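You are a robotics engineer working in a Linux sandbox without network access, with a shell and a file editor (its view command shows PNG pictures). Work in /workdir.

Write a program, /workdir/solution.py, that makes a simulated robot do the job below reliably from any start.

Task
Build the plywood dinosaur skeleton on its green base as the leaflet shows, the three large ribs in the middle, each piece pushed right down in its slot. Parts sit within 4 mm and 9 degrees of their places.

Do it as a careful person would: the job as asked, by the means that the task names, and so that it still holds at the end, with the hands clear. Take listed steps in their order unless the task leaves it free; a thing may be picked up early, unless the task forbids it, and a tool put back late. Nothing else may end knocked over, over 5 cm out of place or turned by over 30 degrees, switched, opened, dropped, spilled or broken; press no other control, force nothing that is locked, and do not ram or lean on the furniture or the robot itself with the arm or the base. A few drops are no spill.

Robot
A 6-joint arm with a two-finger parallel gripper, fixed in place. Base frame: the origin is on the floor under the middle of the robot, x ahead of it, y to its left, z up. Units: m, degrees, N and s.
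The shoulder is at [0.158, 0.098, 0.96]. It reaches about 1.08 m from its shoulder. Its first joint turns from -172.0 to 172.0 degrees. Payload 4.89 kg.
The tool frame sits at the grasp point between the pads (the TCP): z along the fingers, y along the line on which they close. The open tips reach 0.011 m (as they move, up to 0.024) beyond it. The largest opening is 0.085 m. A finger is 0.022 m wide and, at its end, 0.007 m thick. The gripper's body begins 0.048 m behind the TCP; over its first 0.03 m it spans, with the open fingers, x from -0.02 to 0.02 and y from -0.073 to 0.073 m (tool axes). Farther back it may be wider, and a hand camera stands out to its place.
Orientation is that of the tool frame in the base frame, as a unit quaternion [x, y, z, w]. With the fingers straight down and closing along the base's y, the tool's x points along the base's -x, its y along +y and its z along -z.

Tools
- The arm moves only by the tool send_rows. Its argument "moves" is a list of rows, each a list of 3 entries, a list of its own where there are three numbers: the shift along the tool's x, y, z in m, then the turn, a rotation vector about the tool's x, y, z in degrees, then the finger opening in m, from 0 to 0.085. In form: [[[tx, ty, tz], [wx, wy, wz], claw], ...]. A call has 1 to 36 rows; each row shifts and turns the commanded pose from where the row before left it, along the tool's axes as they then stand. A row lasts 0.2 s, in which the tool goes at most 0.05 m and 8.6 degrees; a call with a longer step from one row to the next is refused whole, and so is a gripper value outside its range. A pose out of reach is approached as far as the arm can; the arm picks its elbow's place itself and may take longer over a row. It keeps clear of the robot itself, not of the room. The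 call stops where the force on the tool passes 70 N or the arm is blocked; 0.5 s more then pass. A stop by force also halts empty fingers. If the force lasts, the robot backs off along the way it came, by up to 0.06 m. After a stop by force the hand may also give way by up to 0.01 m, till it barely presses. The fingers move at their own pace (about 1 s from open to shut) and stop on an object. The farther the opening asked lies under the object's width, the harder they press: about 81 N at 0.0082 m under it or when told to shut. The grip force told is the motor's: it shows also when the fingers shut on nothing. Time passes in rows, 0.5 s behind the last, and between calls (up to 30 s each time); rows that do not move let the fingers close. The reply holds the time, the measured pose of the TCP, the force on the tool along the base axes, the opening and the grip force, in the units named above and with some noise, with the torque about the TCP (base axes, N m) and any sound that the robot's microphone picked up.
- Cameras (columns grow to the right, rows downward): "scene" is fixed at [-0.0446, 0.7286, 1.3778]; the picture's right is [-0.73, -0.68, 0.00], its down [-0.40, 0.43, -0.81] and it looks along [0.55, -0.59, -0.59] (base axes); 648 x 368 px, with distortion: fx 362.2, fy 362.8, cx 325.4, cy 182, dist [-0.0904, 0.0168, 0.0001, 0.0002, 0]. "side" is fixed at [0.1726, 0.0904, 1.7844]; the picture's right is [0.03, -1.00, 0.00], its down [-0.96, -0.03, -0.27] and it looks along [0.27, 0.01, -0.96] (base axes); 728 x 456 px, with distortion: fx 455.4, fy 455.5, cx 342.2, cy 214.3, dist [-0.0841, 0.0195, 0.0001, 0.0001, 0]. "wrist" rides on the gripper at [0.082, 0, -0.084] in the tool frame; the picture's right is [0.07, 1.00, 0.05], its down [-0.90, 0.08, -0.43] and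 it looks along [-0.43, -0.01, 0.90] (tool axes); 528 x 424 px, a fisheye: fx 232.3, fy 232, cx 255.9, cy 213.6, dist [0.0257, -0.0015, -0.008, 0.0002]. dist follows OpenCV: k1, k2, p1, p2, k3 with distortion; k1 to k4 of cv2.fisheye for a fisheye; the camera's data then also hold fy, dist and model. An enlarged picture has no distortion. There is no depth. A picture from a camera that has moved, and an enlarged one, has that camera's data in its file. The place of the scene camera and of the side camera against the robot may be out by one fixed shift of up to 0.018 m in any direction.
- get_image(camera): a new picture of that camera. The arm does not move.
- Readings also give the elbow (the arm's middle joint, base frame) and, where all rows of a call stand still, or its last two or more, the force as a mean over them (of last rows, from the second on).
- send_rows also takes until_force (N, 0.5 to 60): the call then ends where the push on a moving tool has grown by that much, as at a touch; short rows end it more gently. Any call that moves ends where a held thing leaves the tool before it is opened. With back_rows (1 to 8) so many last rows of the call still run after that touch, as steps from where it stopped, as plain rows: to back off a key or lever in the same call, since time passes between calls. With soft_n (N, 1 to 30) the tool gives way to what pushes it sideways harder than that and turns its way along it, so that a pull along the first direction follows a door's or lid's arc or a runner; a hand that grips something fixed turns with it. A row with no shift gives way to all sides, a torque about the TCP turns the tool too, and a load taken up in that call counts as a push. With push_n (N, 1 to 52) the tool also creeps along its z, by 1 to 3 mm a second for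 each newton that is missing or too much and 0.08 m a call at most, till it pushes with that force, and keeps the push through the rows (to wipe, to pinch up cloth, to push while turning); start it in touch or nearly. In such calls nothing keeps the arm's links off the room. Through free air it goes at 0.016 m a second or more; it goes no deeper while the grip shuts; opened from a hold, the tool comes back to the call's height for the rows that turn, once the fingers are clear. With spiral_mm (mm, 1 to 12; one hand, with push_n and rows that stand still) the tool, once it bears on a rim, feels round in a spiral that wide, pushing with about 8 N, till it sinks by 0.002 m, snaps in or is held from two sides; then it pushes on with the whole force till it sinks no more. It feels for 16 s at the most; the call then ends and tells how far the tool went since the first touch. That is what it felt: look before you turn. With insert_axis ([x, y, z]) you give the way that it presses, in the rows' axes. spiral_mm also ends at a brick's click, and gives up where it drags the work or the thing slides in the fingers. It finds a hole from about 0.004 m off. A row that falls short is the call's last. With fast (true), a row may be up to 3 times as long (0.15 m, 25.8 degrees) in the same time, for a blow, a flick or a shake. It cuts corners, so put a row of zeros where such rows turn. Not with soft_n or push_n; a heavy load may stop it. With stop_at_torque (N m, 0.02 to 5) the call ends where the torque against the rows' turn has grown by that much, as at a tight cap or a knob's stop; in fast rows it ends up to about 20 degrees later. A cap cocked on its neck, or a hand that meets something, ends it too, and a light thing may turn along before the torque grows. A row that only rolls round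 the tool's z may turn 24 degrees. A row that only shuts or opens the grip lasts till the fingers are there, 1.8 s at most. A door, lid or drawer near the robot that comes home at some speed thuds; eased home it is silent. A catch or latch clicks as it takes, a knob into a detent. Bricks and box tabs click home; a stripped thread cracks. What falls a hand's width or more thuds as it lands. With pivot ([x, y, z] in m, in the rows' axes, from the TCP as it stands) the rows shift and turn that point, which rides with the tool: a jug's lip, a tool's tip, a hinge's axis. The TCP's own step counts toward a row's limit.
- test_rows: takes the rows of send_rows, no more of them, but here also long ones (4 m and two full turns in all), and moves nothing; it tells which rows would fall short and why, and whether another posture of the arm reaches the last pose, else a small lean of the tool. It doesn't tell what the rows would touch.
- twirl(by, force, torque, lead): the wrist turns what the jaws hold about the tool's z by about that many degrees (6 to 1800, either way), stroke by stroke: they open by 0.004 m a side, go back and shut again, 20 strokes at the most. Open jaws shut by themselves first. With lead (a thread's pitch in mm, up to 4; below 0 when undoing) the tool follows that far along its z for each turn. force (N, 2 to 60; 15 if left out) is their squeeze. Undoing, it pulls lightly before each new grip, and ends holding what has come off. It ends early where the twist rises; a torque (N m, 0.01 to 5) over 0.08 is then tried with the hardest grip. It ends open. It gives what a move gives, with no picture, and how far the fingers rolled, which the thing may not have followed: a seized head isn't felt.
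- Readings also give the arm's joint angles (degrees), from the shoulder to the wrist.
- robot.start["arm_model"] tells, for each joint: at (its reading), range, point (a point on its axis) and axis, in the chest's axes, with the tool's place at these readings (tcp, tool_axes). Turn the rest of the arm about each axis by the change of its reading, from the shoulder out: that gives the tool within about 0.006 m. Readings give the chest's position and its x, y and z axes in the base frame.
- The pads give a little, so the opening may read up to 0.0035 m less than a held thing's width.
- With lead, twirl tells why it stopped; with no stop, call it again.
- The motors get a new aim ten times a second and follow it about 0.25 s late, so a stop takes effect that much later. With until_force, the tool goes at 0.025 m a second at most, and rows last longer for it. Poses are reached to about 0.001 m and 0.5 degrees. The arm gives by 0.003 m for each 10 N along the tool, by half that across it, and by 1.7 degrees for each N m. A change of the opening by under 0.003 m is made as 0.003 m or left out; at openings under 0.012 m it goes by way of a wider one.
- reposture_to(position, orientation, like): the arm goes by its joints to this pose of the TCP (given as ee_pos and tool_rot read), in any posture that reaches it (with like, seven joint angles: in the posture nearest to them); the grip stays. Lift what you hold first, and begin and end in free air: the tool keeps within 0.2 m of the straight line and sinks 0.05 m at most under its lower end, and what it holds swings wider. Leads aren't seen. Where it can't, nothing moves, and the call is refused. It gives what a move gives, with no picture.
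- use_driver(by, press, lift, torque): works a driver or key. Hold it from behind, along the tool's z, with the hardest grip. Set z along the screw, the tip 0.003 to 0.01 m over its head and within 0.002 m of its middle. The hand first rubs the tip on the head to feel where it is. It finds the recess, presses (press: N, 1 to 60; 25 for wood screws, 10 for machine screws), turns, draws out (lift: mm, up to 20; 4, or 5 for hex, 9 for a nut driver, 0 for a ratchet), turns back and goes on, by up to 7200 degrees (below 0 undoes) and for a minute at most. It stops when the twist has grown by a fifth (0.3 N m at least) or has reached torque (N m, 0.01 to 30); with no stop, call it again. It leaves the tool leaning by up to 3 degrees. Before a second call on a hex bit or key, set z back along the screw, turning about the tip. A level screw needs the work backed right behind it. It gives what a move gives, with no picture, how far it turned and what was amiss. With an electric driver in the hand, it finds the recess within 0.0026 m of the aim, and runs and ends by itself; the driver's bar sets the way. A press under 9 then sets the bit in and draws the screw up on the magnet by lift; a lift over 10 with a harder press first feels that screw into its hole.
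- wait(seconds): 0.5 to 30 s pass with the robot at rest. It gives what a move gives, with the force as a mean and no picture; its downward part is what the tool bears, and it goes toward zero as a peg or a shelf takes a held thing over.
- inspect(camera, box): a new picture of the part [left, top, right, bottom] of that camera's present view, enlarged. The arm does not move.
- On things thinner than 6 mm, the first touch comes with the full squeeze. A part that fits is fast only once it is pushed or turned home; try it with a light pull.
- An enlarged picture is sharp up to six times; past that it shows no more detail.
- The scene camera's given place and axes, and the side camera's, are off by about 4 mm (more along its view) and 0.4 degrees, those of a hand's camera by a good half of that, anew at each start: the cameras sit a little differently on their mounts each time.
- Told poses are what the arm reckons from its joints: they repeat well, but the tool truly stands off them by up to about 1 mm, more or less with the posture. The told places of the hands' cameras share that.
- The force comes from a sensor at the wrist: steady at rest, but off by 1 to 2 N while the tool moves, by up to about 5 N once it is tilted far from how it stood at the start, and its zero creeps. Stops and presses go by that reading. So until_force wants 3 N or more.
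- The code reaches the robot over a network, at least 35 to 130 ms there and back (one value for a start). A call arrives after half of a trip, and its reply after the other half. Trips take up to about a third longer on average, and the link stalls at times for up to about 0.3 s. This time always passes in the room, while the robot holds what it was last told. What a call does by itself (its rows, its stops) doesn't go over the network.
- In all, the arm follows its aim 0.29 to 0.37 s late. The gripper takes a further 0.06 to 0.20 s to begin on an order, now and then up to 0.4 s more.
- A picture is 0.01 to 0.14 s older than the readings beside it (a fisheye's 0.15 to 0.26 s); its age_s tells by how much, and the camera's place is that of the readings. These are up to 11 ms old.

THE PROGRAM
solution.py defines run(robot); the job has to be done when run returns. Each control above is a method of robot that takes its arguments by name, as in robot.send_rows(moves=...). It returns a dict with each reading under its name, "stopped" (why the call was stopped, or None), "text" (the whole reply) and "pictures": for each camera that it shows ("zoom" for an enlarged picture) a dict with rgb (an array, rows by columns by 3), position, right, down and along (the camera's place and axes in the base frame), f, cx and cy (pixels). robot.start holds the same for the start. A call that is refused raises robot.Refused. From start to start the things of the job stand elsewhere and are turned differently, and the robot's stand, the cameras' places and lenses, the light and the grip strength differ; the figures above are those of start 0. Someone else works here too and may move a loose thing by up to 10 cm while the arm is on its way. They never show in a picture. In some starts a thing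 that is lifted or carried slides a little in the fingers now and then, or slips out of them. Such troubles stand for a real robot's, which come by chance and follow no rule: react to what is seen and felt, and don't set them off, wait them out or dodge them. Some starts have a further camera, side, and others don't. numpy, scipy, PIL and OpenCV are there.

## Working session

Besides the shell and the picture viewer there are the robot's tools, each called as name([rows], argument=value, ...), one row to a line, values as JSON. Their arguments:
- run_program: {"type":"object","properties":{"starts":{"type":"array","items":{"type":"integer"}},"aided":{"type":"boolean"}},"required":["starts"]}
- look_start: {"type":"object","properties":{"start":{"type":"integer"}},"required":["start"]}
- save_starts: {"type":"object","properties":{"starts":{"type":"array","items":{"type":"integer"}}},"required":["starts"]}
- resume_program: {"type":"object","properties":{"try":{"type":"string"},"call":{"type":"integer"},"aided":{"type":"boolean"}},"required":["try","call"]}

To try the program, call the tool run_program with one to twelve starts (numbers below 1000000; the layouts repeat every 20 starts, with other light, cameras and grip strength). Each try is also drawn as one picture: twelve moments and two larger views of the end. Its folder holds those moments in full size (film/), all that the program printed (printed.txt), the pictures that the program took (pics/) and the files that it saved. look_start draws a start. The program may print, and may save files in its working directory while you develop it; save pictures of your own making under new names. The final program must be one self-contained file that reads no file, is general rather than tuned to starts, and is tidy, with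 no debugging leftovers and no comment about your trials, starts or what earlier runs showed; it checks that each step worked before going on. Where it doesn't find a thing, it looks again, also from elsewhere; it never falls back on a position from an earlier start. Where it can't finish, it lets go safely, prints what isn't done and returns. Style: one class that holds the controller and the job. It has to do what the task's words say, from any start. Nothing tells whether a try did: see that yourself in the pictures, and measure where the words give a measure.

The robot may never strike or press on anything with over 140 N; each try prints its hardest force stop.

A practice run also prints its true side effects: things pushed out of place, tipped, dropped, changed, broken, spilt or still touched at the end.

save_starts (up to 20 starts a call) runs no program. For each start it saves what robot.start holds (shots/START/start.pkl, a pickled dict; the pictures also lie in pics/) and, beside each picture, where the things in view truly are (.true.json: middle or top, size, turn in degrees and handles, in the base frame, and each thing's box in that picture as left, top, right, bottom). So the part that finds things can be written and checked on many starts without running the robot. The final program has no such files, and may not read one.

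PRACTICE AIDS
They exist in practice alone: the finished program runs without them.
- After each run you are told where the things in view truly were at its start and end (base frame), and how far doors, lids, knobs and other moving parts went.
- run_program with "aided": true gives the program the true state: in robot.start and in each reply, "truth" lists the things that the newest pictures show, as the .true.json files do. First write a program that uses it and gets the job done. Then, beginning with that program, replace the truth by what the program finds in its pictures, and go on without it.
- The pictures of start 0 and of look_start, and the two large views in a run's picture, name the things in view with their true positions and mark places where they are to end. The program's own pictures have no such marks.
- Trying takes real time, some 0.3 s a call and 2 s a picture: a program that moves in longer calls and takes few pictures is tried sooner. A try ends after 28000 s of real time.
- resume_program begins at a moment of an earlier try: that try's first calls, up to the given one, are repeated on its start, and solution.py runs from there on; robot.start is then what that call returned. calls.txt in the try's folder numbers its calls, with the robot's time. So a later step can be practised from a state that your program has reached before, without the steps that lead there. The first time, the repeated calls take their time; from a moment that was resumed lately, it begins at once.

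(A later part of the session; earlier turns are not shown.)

View /workdir/dev/m_scene.png

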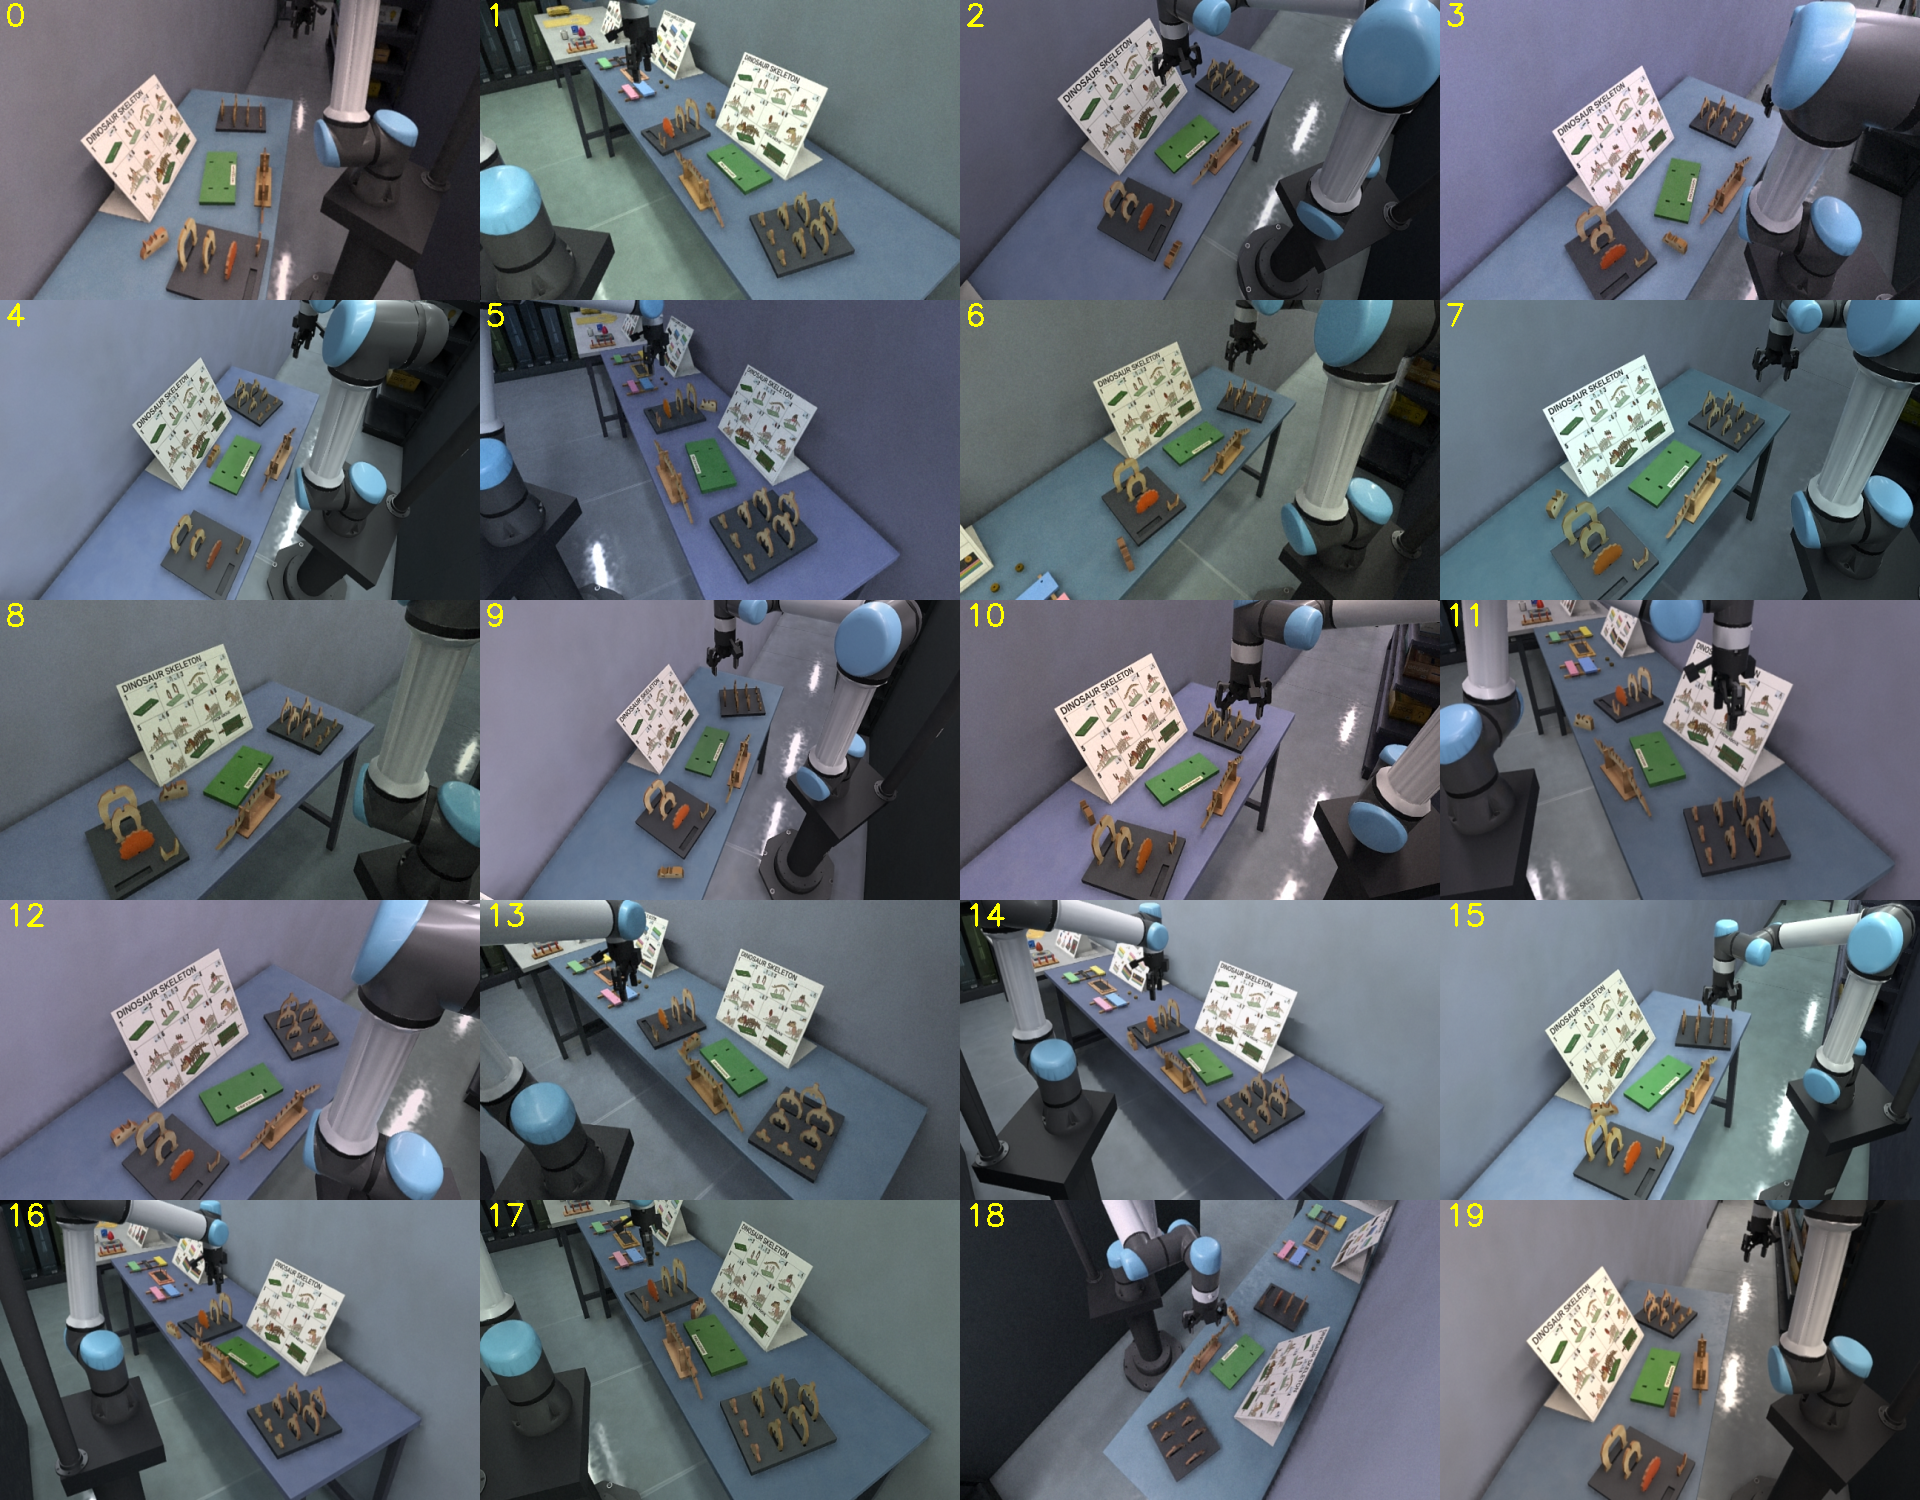

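View /workdir/dev/m_side.png

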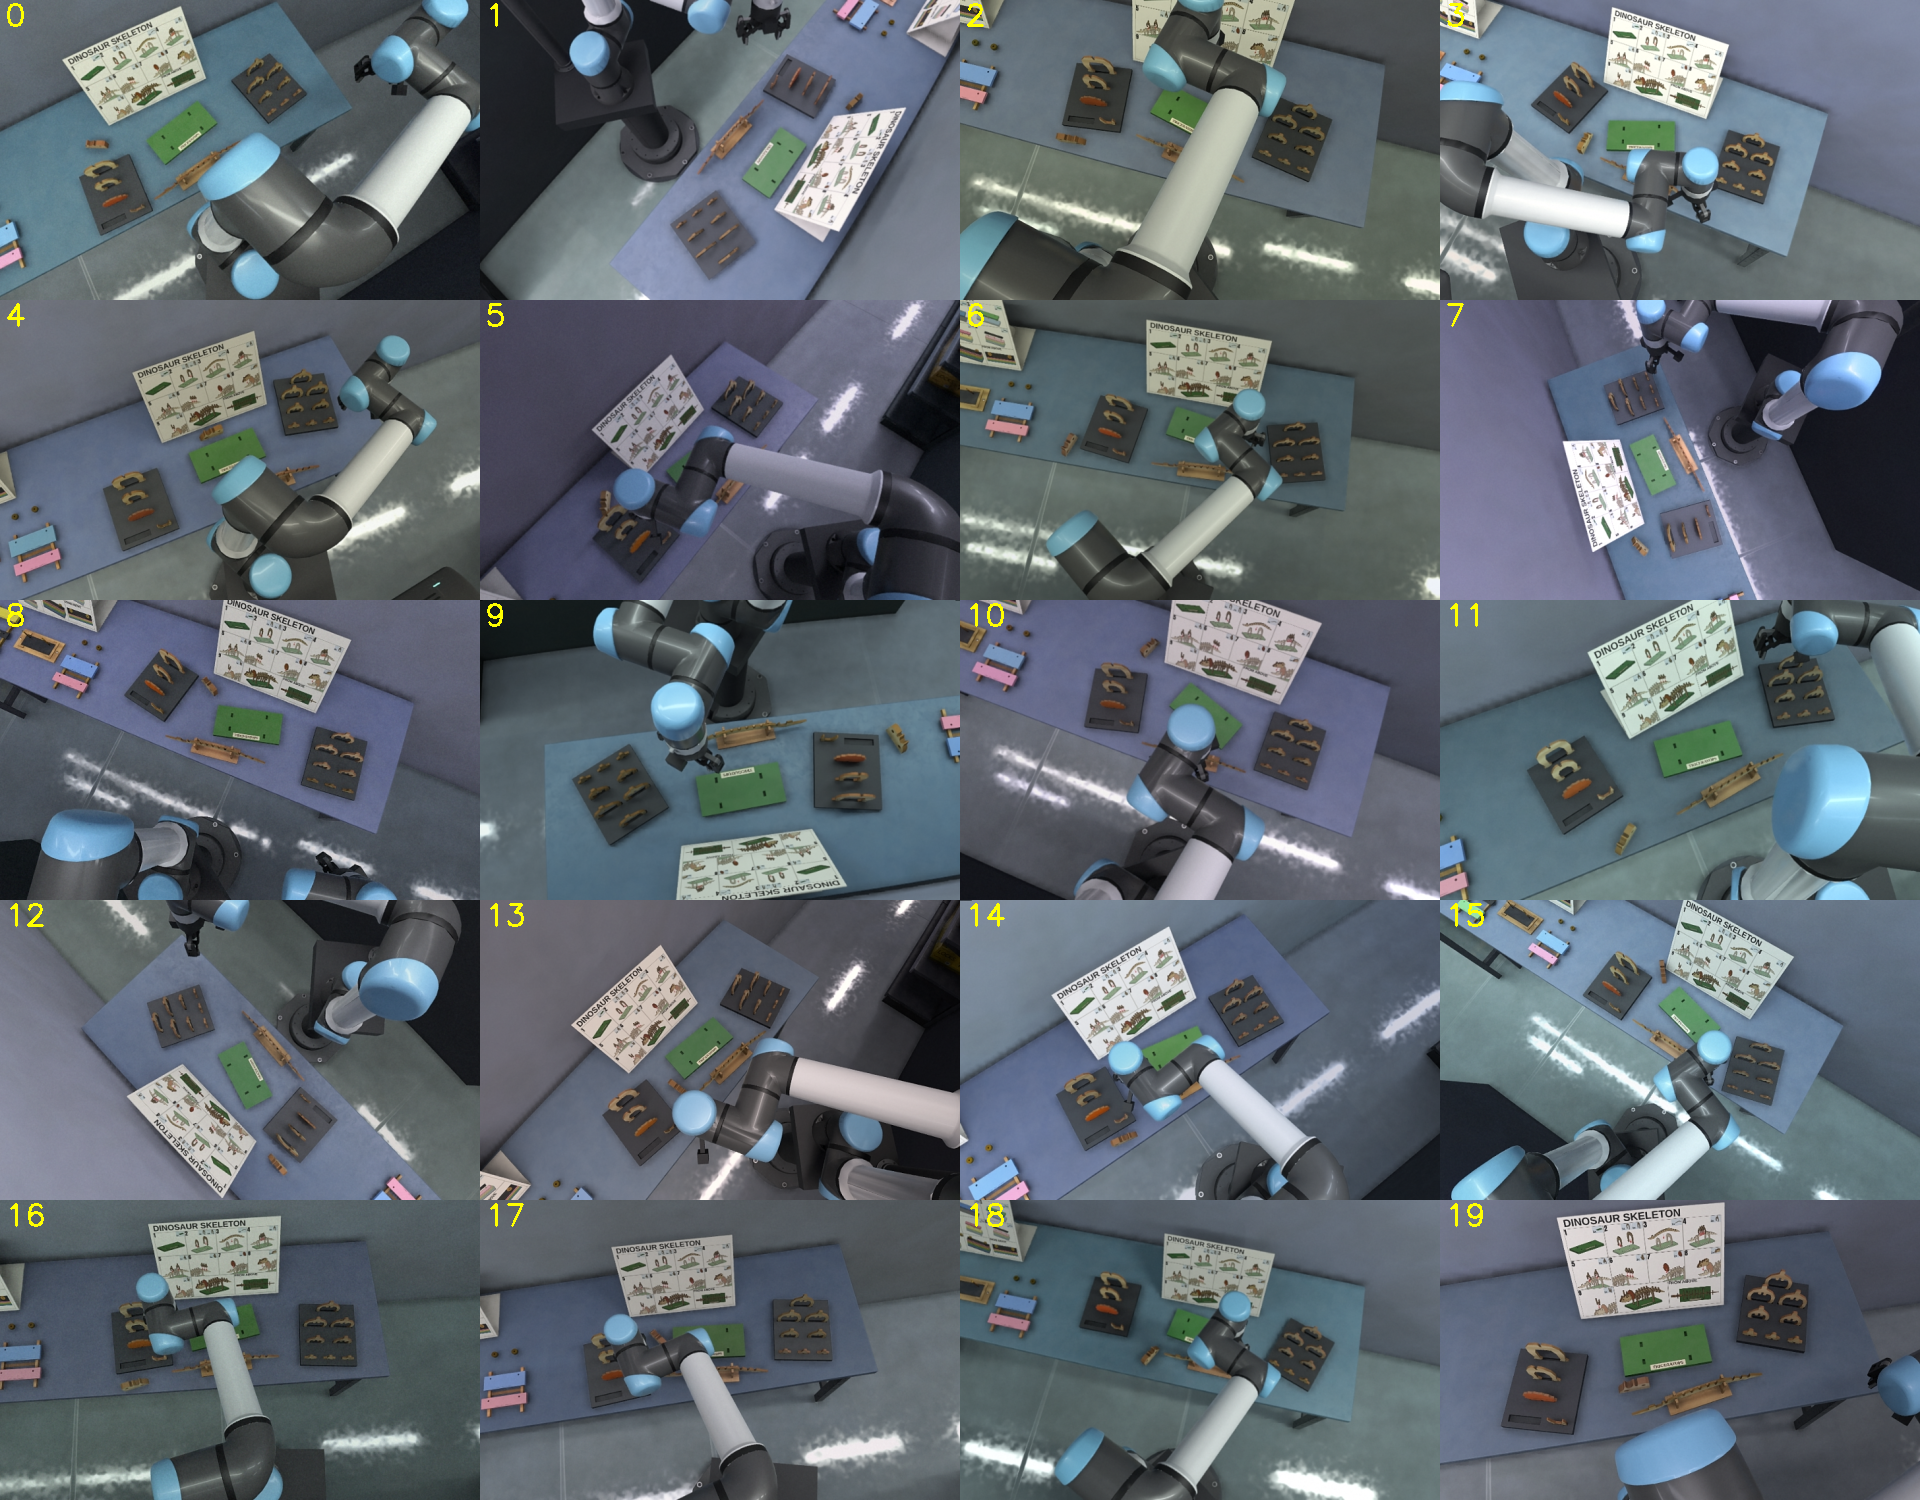

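```bash
cd /workdir; cat > dev/base.py <<'E'
import numpy as np, pickle, cv2
from scipy.spatial.transform import Rotation as Rot
class B:
    def __init__(s, robot):
        s.r=robot; s.last=robot.start
        s.p=np.array(robot.start['ee_pos']); s.R=Rot.from_quat(robot.start['tool_rot']).as_matrix(); s.g=0.085
        w=robot.start['pictures'].get('wrist')
        if w is not None:
            s.cam_t=s.R.T@(w['position']-s.p); s.cam_R=s.R.T@np.array([w['right'],w['down'],w['along']]).T
        s.log=[]
    def rows(s,p,R,g,step=0.045,turn=8.0):
        rv=Rot.from_matrix(s.R.T@R).as_rotvec()
        n=int(max(1,np.ceil(np.linalg.norm(p-s.p)/step),np.ceil(np.degrees(np.linalg.norm(rv))/turn)))
        out=[]; d=(p-s.p)/n; Rk=s.R
        for k in range(n):
            out.append([(Rk.T@d).tolist(),np.degrees(rv/n).tolist(),g]); Rk=Rk@Rot.from_rotvec(rv/n).as_matrix()
        s.p=np.array(p,float); s.R=R; s.g=g
        return out
    def go(s,p=None,R=None,g=None,step=0.045,turn=8.0,still=0,**kw):
        p=s.p if p is None else np.array(p,float); R=s.R if R is None else R; g=s.g if g is None else g
        rows=s.rows(p,R,g,step,turn)+[[[0,0,0],[0,0,0],g]]*still
        for i in range(0,len(rows),36):
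            s.last=s.r.send_rows(moves=rows[i:i+36],**kw)
            if s.last['stopped']:
                print('STOP',s.last['stopped'])
                s.p=np.array(s.last['ee_pos']); s.R=Rot.from_quat(s.last['tool_rot']).as_matrix(); break
        return s.last
    def keep(s,name,rep):
        s.log.append((name,rep)); return rep
    def save(s):
        pickle.dump(s.log,open('log.pkl','wb'))
def down(yaw):
    # tool x points along yaw
    c,sn=np.cos(np.radians(yaw)),np.sin(np.radians(yaw))
    return np.array([[c,sn,0],[sn,-c,0],[0,0,-1.]])
E
cat > dev/e1.py <<'E'
def run(robot):
    b=B(robot)
    print(robot.start.keys())
    for t in robot.start['truth']: print(t)
    r=b.keep('leaf',robot.inspect(camera='side',box=[90,5,320,195]))
    print(r['text']); print({k:(v if k!='rgb' else v.shape) for k,v in r['pictures']['zoom'].items()})
    b.go([0.45,0.0,1.1],down(180+25))
    r=b.go([0.42,0.22,1.1],down(180+25))
    print(r['text'], r.keys(), r['pictures'].keys())
    r=b.keep('w',robot.get_image(camera='wrist'))
    for t in r['truth']: print(t)
    R=down(180+25)@Rot.from_euler('y',-15,degrees=True).as_matrix()
    b.go([0.50,0.24,0.97],R)
    r=b.keep('w',robot.get_image(camera='wrist'))
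    for box in ([130,60,400,280],[130,60,260,170],[250,60,380,170],[130,150,260,260],[250,150,380,260]):
        r=b.keep('z',robot.inspect(camera='wrist',box=box))
        print(r['text']); print({k:(v if k!='rgb' else v.shape) for k,v in r['pictures']['zoom'].items()})
    b.save()
E
cat dev/base.py dev/e1.py > solution.py
```

```text
(no output)
```

run_program(starts=[0], aided=true)

```text
start 0: the program ran to its end; ended at 7 s after 11 calls; force stops 0; side effects: none; picture: runs/003_start0/film.png
truly, at the start (base frame, m): small leg frame middle [0.291, 0.475, 0.796], turned 118.0 degrees; large leg frame middle [0.341, 0.502, 0.801], turned 118.0 degrees; large rib middle [0.677, -0.018, 0.79], turned 130.0 degrees; large rib middle [0.736, -0.089, 0.79], turned 130.0 degrees; large rib middle [0.751, -0.017, 0.79], turned 130.0 degrees; small rib middle [0.633, -0.055, 0.78], turned 130.0 degrees; small rib middle [0.692, -0.125, 0.78], turned 130.0 degrees; tail bone middle [0.578, -0.078, 0.764], turned 130.0 degrees; tail bone middle [0.618, -0.127, 0.764], turned 130.0 degrees; tail bone middle [0.659, -0.175, 0.764], turned 130.0 degrees; neck frill middle [0.24, 0.448, 0.782], turned 118.0 degrees; horn piece middle [0.218, 0.368, 0.771], turned 118.0 degrees; dinosaur skull middle [0.437, 0.553, 0.76], turned -90.0 degrees; dinosaur backbone middle [0.359, 0.172, 0.786], turned -53.0 degrees; rib holder middle [0.684, -0.072, 0.745], turned -50.0 degrees
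truly, at the end (base frame, m): small leg frame middle [0.291, 0.475, 0.796], turned 118.0 degrees; large leg frame middle [0.341, 0.502, 0.801], turned 118.0 degrees; large rib middle [0.677, -0.018, 0.79], turned 130.0 degrees; large rib middle [0.736, -0.089, 0.79], turned 130.0 degrees; large rib middle [0.751, -0.017, 0.79], turned 130.0 degrees; small rib middle [0.633, -0.055, 0.78], turned 130.0 degrees; small rib middle [0.692, -0.125, 0.78], turned 130.0 degrees; tail bone middle [0.578, -0.078, 0.764], turned 130.0 degrees; tail bone middle [0.618, -0.127, 0.764], turned 130.0 degrees; tail bone middle [0.659, -0.175, 0.764], turned 130.0 degrees; neck frill middle [0.24, 0.448, 0.782], turned 118.0 degrees; horn piece middle [0.218, 0.368, 0.771], turned 118.0 degrees; dinosaur skull middle [0.437, 0.553, 0.76], turned -90.0 degrees; dinosaur backbone middle [0.359, 0.172, 0.786], turned -53.0 degrees; skeleton base middle [0.496, 0.245, 0.745], turned -48.0 degrees; backbone holder middle [0.358, 0.173, 0.777], turned -53.0 degrees
name': 'tail bone', 'centre': [0.659, -0.175, 0.764], 'size': [0.04, 0.006, 0.042], 'yaw': 130.0, 'tilt': 0, 'foot_top_z': [0.743, 0.785]}
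{'name': 'neck frill', 'centre': [0.24, 0.448, 0.782], 'size': [0.087, 0.006, 0.076], 'yaw': 118.0, 'tilt': 0, 'foot_top_z': [0.743, 0.82]}
{'name': 'horn piece', 'centre': [0.218, 0.368, 0.771], 'size': [0.046, 0.006, 0.054], 'yaw': 118.0, 'tilt': 0, 'foot_top_z': [0.743, 0.798]}
{'name': 'dinosaur skull', 'centre': [0.437, 0.553, 0.76], 'size': [0.084, 0.018, 0.045], 'yaw': -90.0, 'tilt': 0, 'foot_top_z': [0.738, 0.783]}
{'name': 'dinosaur backbone', 'centre': [0.359, 0.172, 0.786], 'size': [0.361, 0.006, 0.075], 'yaw': -53.0, 'tilt': 0, 'foot_top_z': [0.749, 0.824]}
{'name': 'backbone holder', 'centre': [0.358, 0.173, 0.777], 'size': [0.172, 0.054, 0.079], 'yaw': -53.0, 'tilt': 0, 'foot_top_z': [0.738, 0.817]}
{'name': 'skeleton base', 'centre': [0.496, 0.245, 0.745], 'size': [0.239, 0.115, 0.015], 'yaw': -48.0, 'tilt': 0, 'foot_top_z': [0.738, 0.753]}
1.46 times; it has an f, cx and cy of its own
{'position': array([0.4088, 0.1988, 1.0308]), 'right': array([-0.4706,  0.8802, -0.0607]), 'down': array([0.6533, 0.3938, 0.6466]), 'along': array([ 0.5931,  0.2646, -0.7604]), 'f': 338.1, 'cx': 240.3, 'cy': 360.4, 'age_s': 0.238, 'rgb': (528, 528, 3)}
3.11 times; it has an f, cx and cy of its own
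{'position': array([0.4088, 0.1987, 1.0308]), 'right': array([-0.4705,  0.8802, -0.0607]), 'down': array([0.6531, 0.3937, 0.6469]), 'along': array([ 0.5933,  0.2647, -0.7602]), 'f': 721.9, 'cx': 513.2, 'cy': 645.9, 'age_s': 0.225, 'rgb': (528, 528, 3)}
3.12 times; it has an f, cx and cy of its own
{'position': array([0.4088, 0.1987, 1.0308]), 'right': array([-0.4704,  0.8803, -0.0608]), 'down': array([0.653 , 0.3936, 0.647 ]), 'along': array([ 0.5935,  0.2647, -0.76  ]), 'f': 725.1, 'cx': 21.3, 'cy': 646.4, 'age_s': 0.222, 'rgb': (528, 528, 3)}
3.60 times; it has an f, cx and cy of its own
{'position': array([0.4088, 0.1987, 1.0308]), 'right': array([-0.4704,  0.8803, -0.0609]), 'down': array([0.653 , 0.3936, 0.6471]), 'along': array([ 0.5936,  0.2646, -0.76  ]), 'f': 836.3, 'cx': 512.8, 'cy': 300.2, 'age_s': 0.208, 'rgb': (528, 528, 3)}
3.61 times; it has an f, cx and cy of its own
{'position': array([0.4088, 0.1987, 1.0308]), 'right': array([-0.4703,  0.8803, -0.061 ]), 'down': array([0.6529, 0.3936, 0.6471]), 'along': array([ 0.5937,  0.2646, -0.7599]), 'f': 839.3, 'cx': 21.9, 'cy': 300.1, 'age_s': 0.219, 'rgb': (528, 528, 3)}
```

```bash
cd /workdir; ls runs/003_start0 runs/003_start0/pics runs/003_start0/film; grep -v "^{'name" runs/003_start0/printed.txt | head -30 | cut -c1-400; cat runs/003_start0/calls.txt | cut -c1-200
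```

```text
runs/003_start0:
calls.txt
film
film.png
log.pkl
pics
printed.txt
solution.py

runs/003_start0/film:
00_0s.png
01_0s.png
02_0s.png
03_6s.png
04_6s.png
05_6s.png
06_6s.png
07_6s.png
08_6s.png
09_7s.png
10_7s.png
11_7s.png

runs/003_start0/pics:
000_scene.json
000_scene.png
000_side.json
000_side.png
000_wrist.json
000_wrist.png
001_zoom.json
001_zoom.png
004_wrist.json
004_wrist.png
007_wrist.json
007_wrist.png
008_zoom.json
008_zoom.png
009_zoom.json
009_zoom.png
010_zoom.json
010_zoom.png
011_zoom.json
011_zoom.png
012_zoom.json
012_zoom.png
dict_keys(['stopped', 'text', 'time', 'ee_pos', 'tool_rot', 'force', 'torque', 'grip_width', 'grasp_force', 'joint angles', 'elbow', 'chest position', 'chest axes', 'truth', 'pictures', 'arm_model'])
2.28 times; it has an f, cx and cy of its own
{'position': array([0.1726, 0.0904, 1.7844]), 'right': array([ 0.0315, -0.9995,  0.    ]), 'down': array([-0.9617, -0.0303, -0.2725]), 'along': array([ 0.2723,  0.0086, -0.9622]), 'f': 1037.7, 'cx': 689.0, 'cy': 497.3, 'age_s': 0.087, 'rgb': (453, 728, 3)}
time: 4.3
ee_pos: [0.4205, 0.2204, 1.1006]
tool_rot: [-0.216, 0.977, -0.002, -0.001]
force: [0.4, -0.1, -0.5]
torque: [0.03, 0.06, 0.0]
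grip_width: 0.0853
grasp_force: 0.1
joint angles: [13.0, -12.1, 0.0, 106.9, 94.6, 90.2, -11.8]
elbow: [-0.0281, -0.013, 1.376]
joints allow a turn about the tool's z of: [180.0, -160.0]
chest position: [0.0, -0.0001, 0.96]
chest axes: [[1.0, 0.0001, 0.0], [-0.0001, 1.0, 0.0], [0.0, 0.0, 1.0]] dict_keys(['stopped', 'text', 'time', 'ee_pos', 'tool_rot', 'force', 'torque', 'grip_width', 'grasp_force', 'joint angles', 'elbow', "joints allow a turn about the tool's z of", 'chest position', 'chest axes', 'truth', 'pictures']) dict_keys([])
1.46 times; it has an f, cx and cy of its own
{'position': array([0.4088, 0.1988, 1.0308]), 'right': array([-0.4706,  0.8802, -0.0607]), 'down': array([0.6533, 0.3938, 0.6466]), 'along': array([ 0.5931,  0.2646, -0.7604]), 'f': 338.1, 'cx': 240.3, 'cy': 360.4, 'age_s': 0.238, 'rgb': (528, 528, 3)}
3.11 times; it has an f, cx and cy of its own
{'position': array([0.4088, 0.1987, 1.0308]), 'right': array([-0.4705,  0.8802, -0.0607]), 'down': array([0.6531, 0.3937, 0.6469]), 'along': array([ 0.5933,  0.2647, -0.7602]), 'f': 721.9, 'cx': 513.2, 'cy': 645.9, 'age_s': 0.225, 'rgb': (528, 528, 3)}
3.12 times; it has an f, cx and cy of its own
{'position': array([0.4088, 0.1987, 1.0308]), 'right': array([-0.4704,  0.8803, -0.0608]), 'down': array([0.653 , 0.3936, 0.647 ]), 'along': array([ 0.5935,  0.2647, -0.76  ]), 'f': 725.1, 'cx': 21.3, 'cy': 646.4, 'age_s': 0.222, 'rgb': (528, 528, 3)}
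3.60 times; it has an f, cx and cy of its own
{'position': array([0.4088, 0.1987, 1.0308]), 'right': array([-0.4704,  0.8803, -0.0609]), 'down': array([0.653 , 0.3936, 0.6471]), 'along': array([ 0.5936,  0.2646, -0.76  ]), 'f': 836.3, 'cx': 512.8, 'cy': 300.2, 'age_s': 0.208, 'rgb': (528, 528, 3)}
3.61 times; it has an f, cx and cy of its own
{'position': array([0.4088, 0.1987, 1.0308]), 'right': array([-0.4703,  0.8803, -0.061 ]), 'down': array([0.6529, 0.3936, 0.6471]), 'along': array([ 0.5937,  0.2646, -0.7599]), 'f': 839.3, 'cx': 21.9, 'cy': 300.1, 'age_s': 0.219, 'rgb': (528, 528, 3)}
1 0.1 s inspect
2 2.6 s send_rows
3 4.3 s send_rows
4 4.4 s get_image
5 5.9 s send_rows
6 6.0 s get_image
7 6.1 s inspect
8 6.2 s inspect
9 6.3 s inspect
10 6.5 s inspect
11 6.6 s inspect
```

View /workdir/runs/003_start0/film.png

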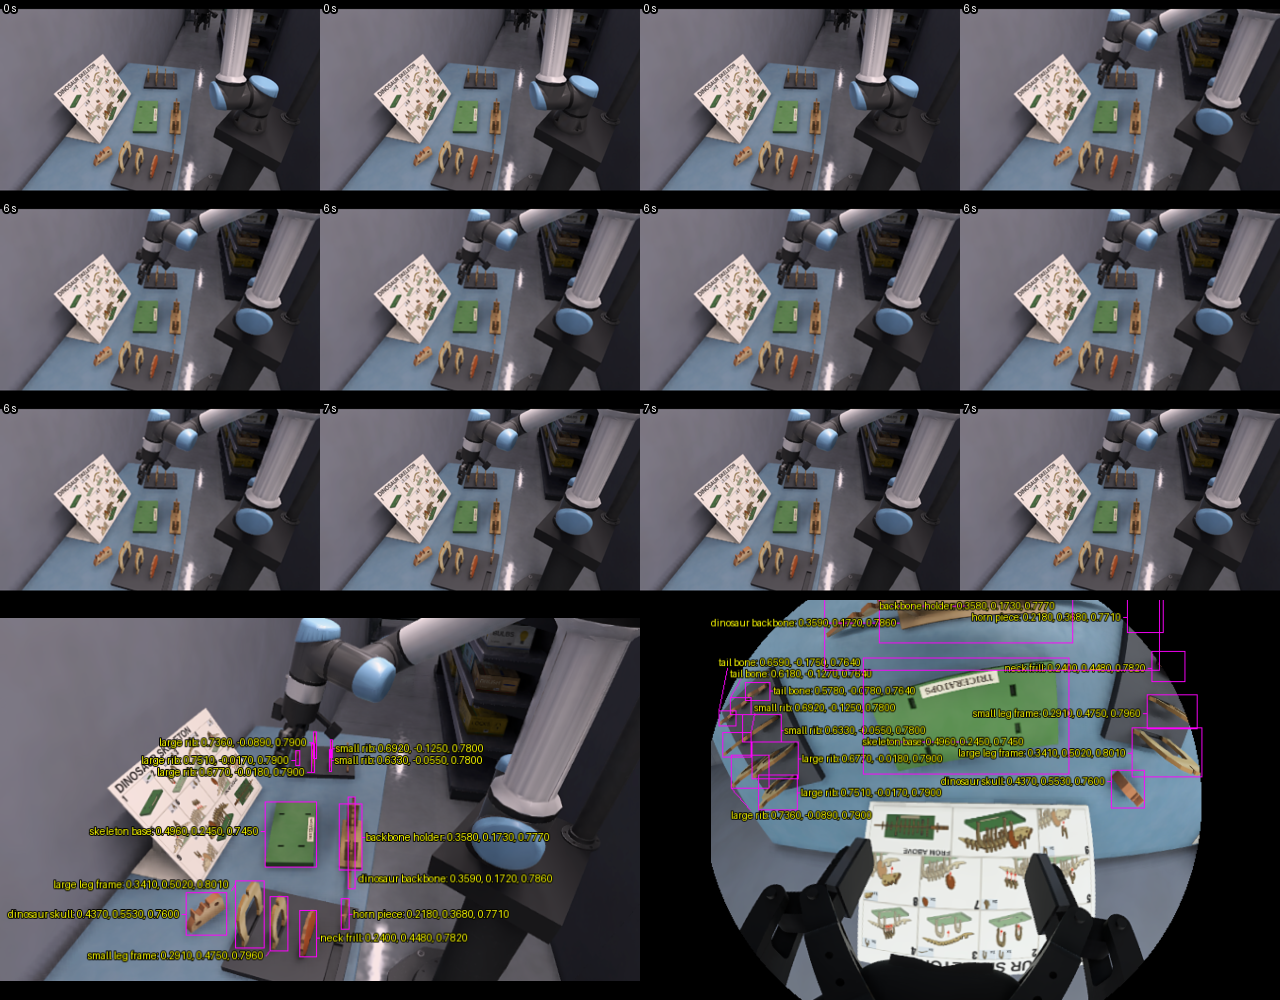

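View /workdir/runs/003_start0/pics/001_zoom.png

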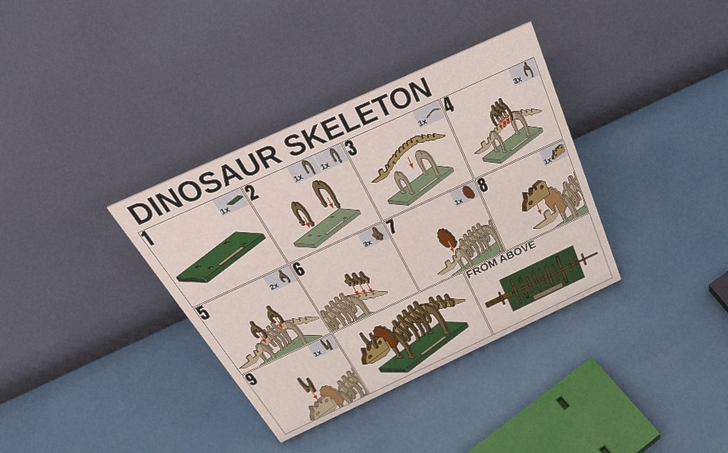

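View /workdir/runs/003_start0/pics/010_zoom.png

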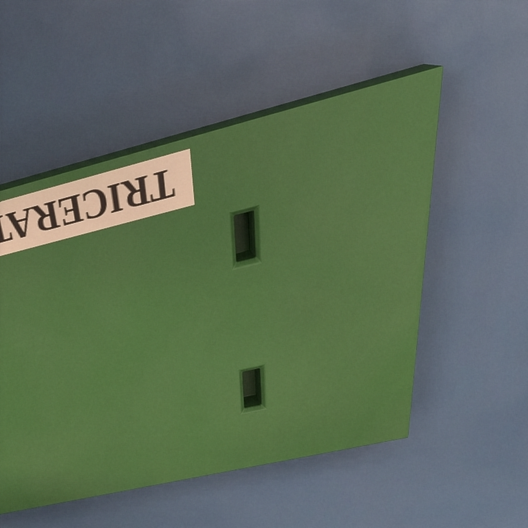

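```bash
cd /workdir; cat >> dev/base.py <<'E'
def project(pic,P):
    P=np.asarray(P,float); d=P-pic['position']
    x,y,z=d@pic['right'],d@pic['down'],d@pic['along']
    fx,fy=pic['f'],pic.get('fy',pic['f']); k=pic.get('dist')
    if k is None: u,v=x/z,y/z
    elif pic.get('model')=='fisheye':
        r=np.hypot(x,y)+1e-12; t=np.arctan2(r,z); td=t*(1+k[0]*t**2+k[1]*t**4+k[2]*t**6+k[3]*t**8); u,v=x/r*td,y/r*td
    else:
        a,b=x/z,y/z; r2=a*a+b*b; m=1+k[0]*r2+k[1]*r2**2+k[4]*r2**3
        u=a*m+2*k[2]*a*b+k[3]*(r2+2*a*a); v=b*m+k[2]*(r2+2*b*b)+2*k[3]*a*b
    return np.stack([fx*u+pic['cx'],fy*v+pic['cy']],-1)
def camnow(b,cam):
    pic=dict(b.cams[cam])
    if cam=='wrist':
        M=b.R@b.cam_R; pic.update(position=b.p+b.R@b.cam_t,right=M[:,0],down=M[:,1],along=M[:,2])
    return pic
def zoom(b,name,pts,cam='wrist'):
    pic=camnow(b,cam); uv=project(pic,pts); h,w=pic['rgb'].shape[:2]
    box=[int(max(0,uv[:,0].min())),int(max(0,uv[:,1].min())),int(min(w,uv[:,0].max()+1)),int(min(h,uv[:,1].max()+1))]
    r=b.r.inspect(camera=cam,box=box); r['box']=box; print(name,box,r['text'])
    return b.keep(name,r)
def corners(c,size,yaw,m=0.0):
    a=np.radians(yaw); R=np.array([[np.cos(a),-np.sin(a),0],[np.sin(a),np.cos(a),0],[0,0,1]])
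    return np.array([np.array(c)+R@(np.array([i,j,k])*(np.array(size)/2+m)) for i in(-1,1) for j in(-1,1) for k in(-1,1)])
def unit(a): return np.array([np.cos(np.radians(a)),np.sin(np.radians(a)),0])
E
sed -i "s/        s.log=\[\]/        s.log=[]; s.cams=robot.start['pictures']/" dev/base.py
cat > dev/e2.py <<'E'
def run(robot):
    b=B(robot)
    T={}
    for t in robot.start['truth']: T.setdefault(t['name'],[]).append(t)
    for y in (25,80,130):
        for x in (100,200):
            b.keep('leaf',robot.inspect(camera='side',box=[x,y,x+115,y+68]))
    def view(t,az,dist,z,tilt=0,name=None):
        # camera stands at azimuth az from the thing
        R=down(az)@Rot.from_euler('y',-tilt,degrees=True).as_matrix()
        cam=np.array(t['centre'])+unit(az)*dist; cam[2]=z
        p=cam-R@b.cam_t
        b.go([b.p[0],b.p[1],max(b.p[2],0.95)]); b.go([p[0],p[1],max(p[2],0.95)],R); r=b.go(p,still=2)
        print(r['joint angles'])
    def z(t): zoom(b,t['name'],corners(t['centre'],t['size'],t['yaw'],0.005))
    view(T['small rib'][0],220,0.16,0.99,15)
    b.keep('w',robot.get_image(camera='wrist'))
    z(T['rib holder'][0]); z(T['small rib'][0]); z(T['tail bone'][0]); z(T['large rib'][0]);z(T['large rib'][2])
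    t=T['dinosaur backbone'][0]
    view(t,217,0.13,0.97,15)
    b.keep('w',robot.get_image(camera='wrist'))
    for u in (-0.12,0,0.12):
        zoom(b,'bb',corners(np.array(t['centre'])+unit(t['yaw'])*u,[0.13,0.006,0.08],t['yaw']))
    view(T['small leg frame'][0],208,0.16,1.0,15)
    b.keep('w',robot.get_image(camera='wrist'))
    for n in ('small leg frame','large leg frame','neck frill','horn piece'): z(T[n][0])
    view(T['dinosaur skull'][0],180,0.10,0.98,0)
    z(T['dinosaur skull'][0])
    view(T['dinosaur skull'][0],180,0.0,0.98,0)
    z(T['dinosaur skull'][0])
    b.save()
E
cat dev/base.py dev/e2.py > solution.py
```

```text
(no output)
```

run_program(starts=[0], aided=true)

```text
start 0: the program ran to its end; ended at 26 s after 38 calls; force stops 0; side effects: none; picture: runs/004_start0/film.png
truly, at the start (base frame, m): small leg frame middle [0.291, 0.475, 0.796], turned 118.0 degrees; large leg frame middle [0.341, 0.502, 0.801], turned 118.0 degrees; large rib middle [0.677, -0.018, 0.79], turned 130.0 degrees; large rib middle [0.736, -0.089, 0.79], turned 130.0 degrees; large rib middle [0.751, -0.017, 0.79], turned 130.0 degrees; small rib middle [0.633, -0.055, 0.78], turned 130.0 degrees; small rib middle [0.692, -0.125, 0.78], turned 130.0 degrees; tail bone middle [0.578, -0.078, 0.764], turned 130.0 degrees; tail bone middle [0.618, -0.127, 0.764], turned 130.0 degrees; tail bone middle [0.659, -0.175, 0.764], turned 130.0 degrees; neck frill middle [0.24, 0.448, 0.782], turned 118.0 degrees; horn piece middle [0.218, 0.368, 0.771], turned 118.0 degrees; dinosaur skull middle [0.437, 0.553, 0.76], turned -90.0 degrees; dinosaur backbone middle [0.359, 0.172, 0.786], turned -53.0 degrees; rib holder middle [0.684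, -0.072, 0.745], turned -50.0 degrees
truly, at the end (base frame, m): small leg frame middle [0.291, 0.475, 0.796], turned 118.0 degrees; large leg frame middle [0.341, 0.502, 0.801], turned 118.0 degrees; large rib middle [0.677, -0.018, 0.79], turned 130.0 degrees; large rib middle [0.736, -0.089, 0.79], turned 130.0 degrees; large rib middle [0.751, -0.017, 0.79], turned 130.0 degrees; small rib middle [0.633, -0.055, 0.78], turned 130.0 degrees; small rib middle [0.692, -0.125, 0.78], turned 130.0 degrees; tail bone middle [0.578, -0.078, 0.764], turned 130.0 degrees; tail bone middle [0.618, -0.127, 0.764], turned 130.0 degrees; tail bone middle [0.659, -0.175, 0.764], turned 130.0 degrees; neck frill middle [0.24, 0.448, 0.782], turned 118.0 degrees; horn piece middle [0.218, 0.368, 0.771], turned 118.0 degrees; dinosaur skull middle [0.437, 0.553, 0.76], turned -90.0 degrees; dinosaur backbone middle [0.359, 0.172, 0.786], turned -53.0 degrees; leaflet middle [0.695, 0.39, 0.865], turned -60.0 degrees; leg holder middle [0.266, 0.461, 0.745], turned -62.0 degrees
[-31.3, 7.9, 0.0, 117.3, 130.2, 75.8, -70.7]
rib holder [135, 112, 319, 266] 2.51 times; it has an f, cx and cy of its own
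small rib [222, 174, 293, 235] 7.31 times; it has an f, cx and cy of its own
tail bone [254, 133, 308, 172] 8.48 times; it has an f, cx and cy of its own
large rib [214, 208, 293, 282] 6.45 times; it has an f, cx and cy of its own
large rib [183, 233, 254, 303] 6.81 times; it has an f, cx and cy of its own
[-5.0, -31.4, 0.0, 151.8, 131.6, 79.9, -41.0]
bb [309, 174, 438, 236] 3.00 times; it has an f, cx and cy of its own
bb [182, 165, 334, 229] 3.31 times; it has an f, cx and cy of its own
bb [78, 163, 213, 218] 2.93 times; it has an f, cx and cy of its own
[55.7, 0.3, 0.0, 126.6, 140.4, 96.9, 26.9]
small leg frame [209, 170, 303, 251] 5.48 times; it has an f, cx and cy of its own
large leg frame [203, 203, 303, 291] 5.02 times; it has an f, cx and cy of its own
neck frill [206, 127, 319, 186] 4.38 times; it has an f, cx and cy of its own
horn piece [166, 80, 239, 109] 6.00 times; it has an f, cx and cy of its own
[45.4, 28.7, 0.0, 91.1, 119.8, 90.1, 45.4]
dinosaur skull [207, 185, 310, 239] 5.02 times; it has an f, cx and cy of its own
[39.6, 36.0, 0.0, 79.2, 115.2, 90.1, 39.6]
dinosaur skull [208, 91, 327, 134] 3.95 times; it has an f, cx and cy of its own
```

```bash
cd /workdir; cat > dev/u.py <<'E'
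import sys; sys.path.insert(0,'/workdir/dev')
from base import *
def rect(pic,o,ex,ey,xr,yr,res):
    xs=np.arange(xr[0],xr[1],res); ys=np.arange(yr[1],yr[0],-res)
    X,Y=np.meshgrid(xs,ys); P=np.array(o)+X[...,None]*np.array(ex)+Y[...,None]*np.array(ey)
    uv=project(pic,P).astype(np.float32)
    return cv2.remap(pic['rgb'],uv[...,0],uv[...,1],cv2.INTER_CUBIC)
def pic(r): return list(r['pictures'].values())[0]
def save(n,im): cv2.imwrite(n,np.ascontiguousarray(im[:,:,::-1]) if im.ndim==3 else im)
def tile(ims,n):
    ims=[i if i.ndim==3 else np.dstack([i]*3) for i in ims]
    h=max(i.shape[0] for i in ims); w=max(i.shape[1] for i in ims)
    ims=[np.pad(i,((0,h-i.shape[0]),(0,w-i.shape[1]),(0,0))) for i in ims]
    while len(ims)%n: ims.append(ims[0]*0)
    return np.vstack([np.hstack(ims[i:i+n]) for i in range(0,len(ims),n)])
E
cat > dev/v1.py <<'E'
from u import *
L=pickle.load(open('/workdir/runs/004_start0/log.pkl','rb'))
L0=pickle.load(open('/workdir/runs/003_start0/log.pkl','rb'))
p0=pic(L0[0][1])
c=np.array([[107,207],[531,22],[621,280],[281,442]],np.float32)
n=(c-[p0['cx'],p0['cy']])/p0['f']
W,H=1700,1200
Hm=cv2.getPerspectiveTransform(np.float32([[0,0],[W,0],[W,H],[0,H]]),np.float32(n))
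X,Y=np.meshgrid(np.arange(W),np.arange(H)); q=cv2.perspectiveTransform(np.float32(np.dstack([X,Y])),Hm)
out=np.zeros((H,W,3),np.uint8)
for p in [p0]+[pic(r) for nme,r in L if nme=='leaf']:
    u=np.float32(q[...,0]*p['f']+p['cx']); v=np.float32(q[...,1]*p['f']+p['cy'])
    m=(u>1)&(v>1)&(u<p['rgb'].shape[1]-2)&(v<p['rgb'].shape[0]-2)
    out[m]=cv2.remap(p['rgb'],u,v,cv2.INTER_CUBIC)[m]
save('/workdir/dev/leaf.png',out)
save('/workdir/dev/parts.png',tile([pic(r)['rgb'] for nme,r in L if nme not in('leaf','w')],4))
E
cd dev; python3 v1.py
```

```text
(no output)
```

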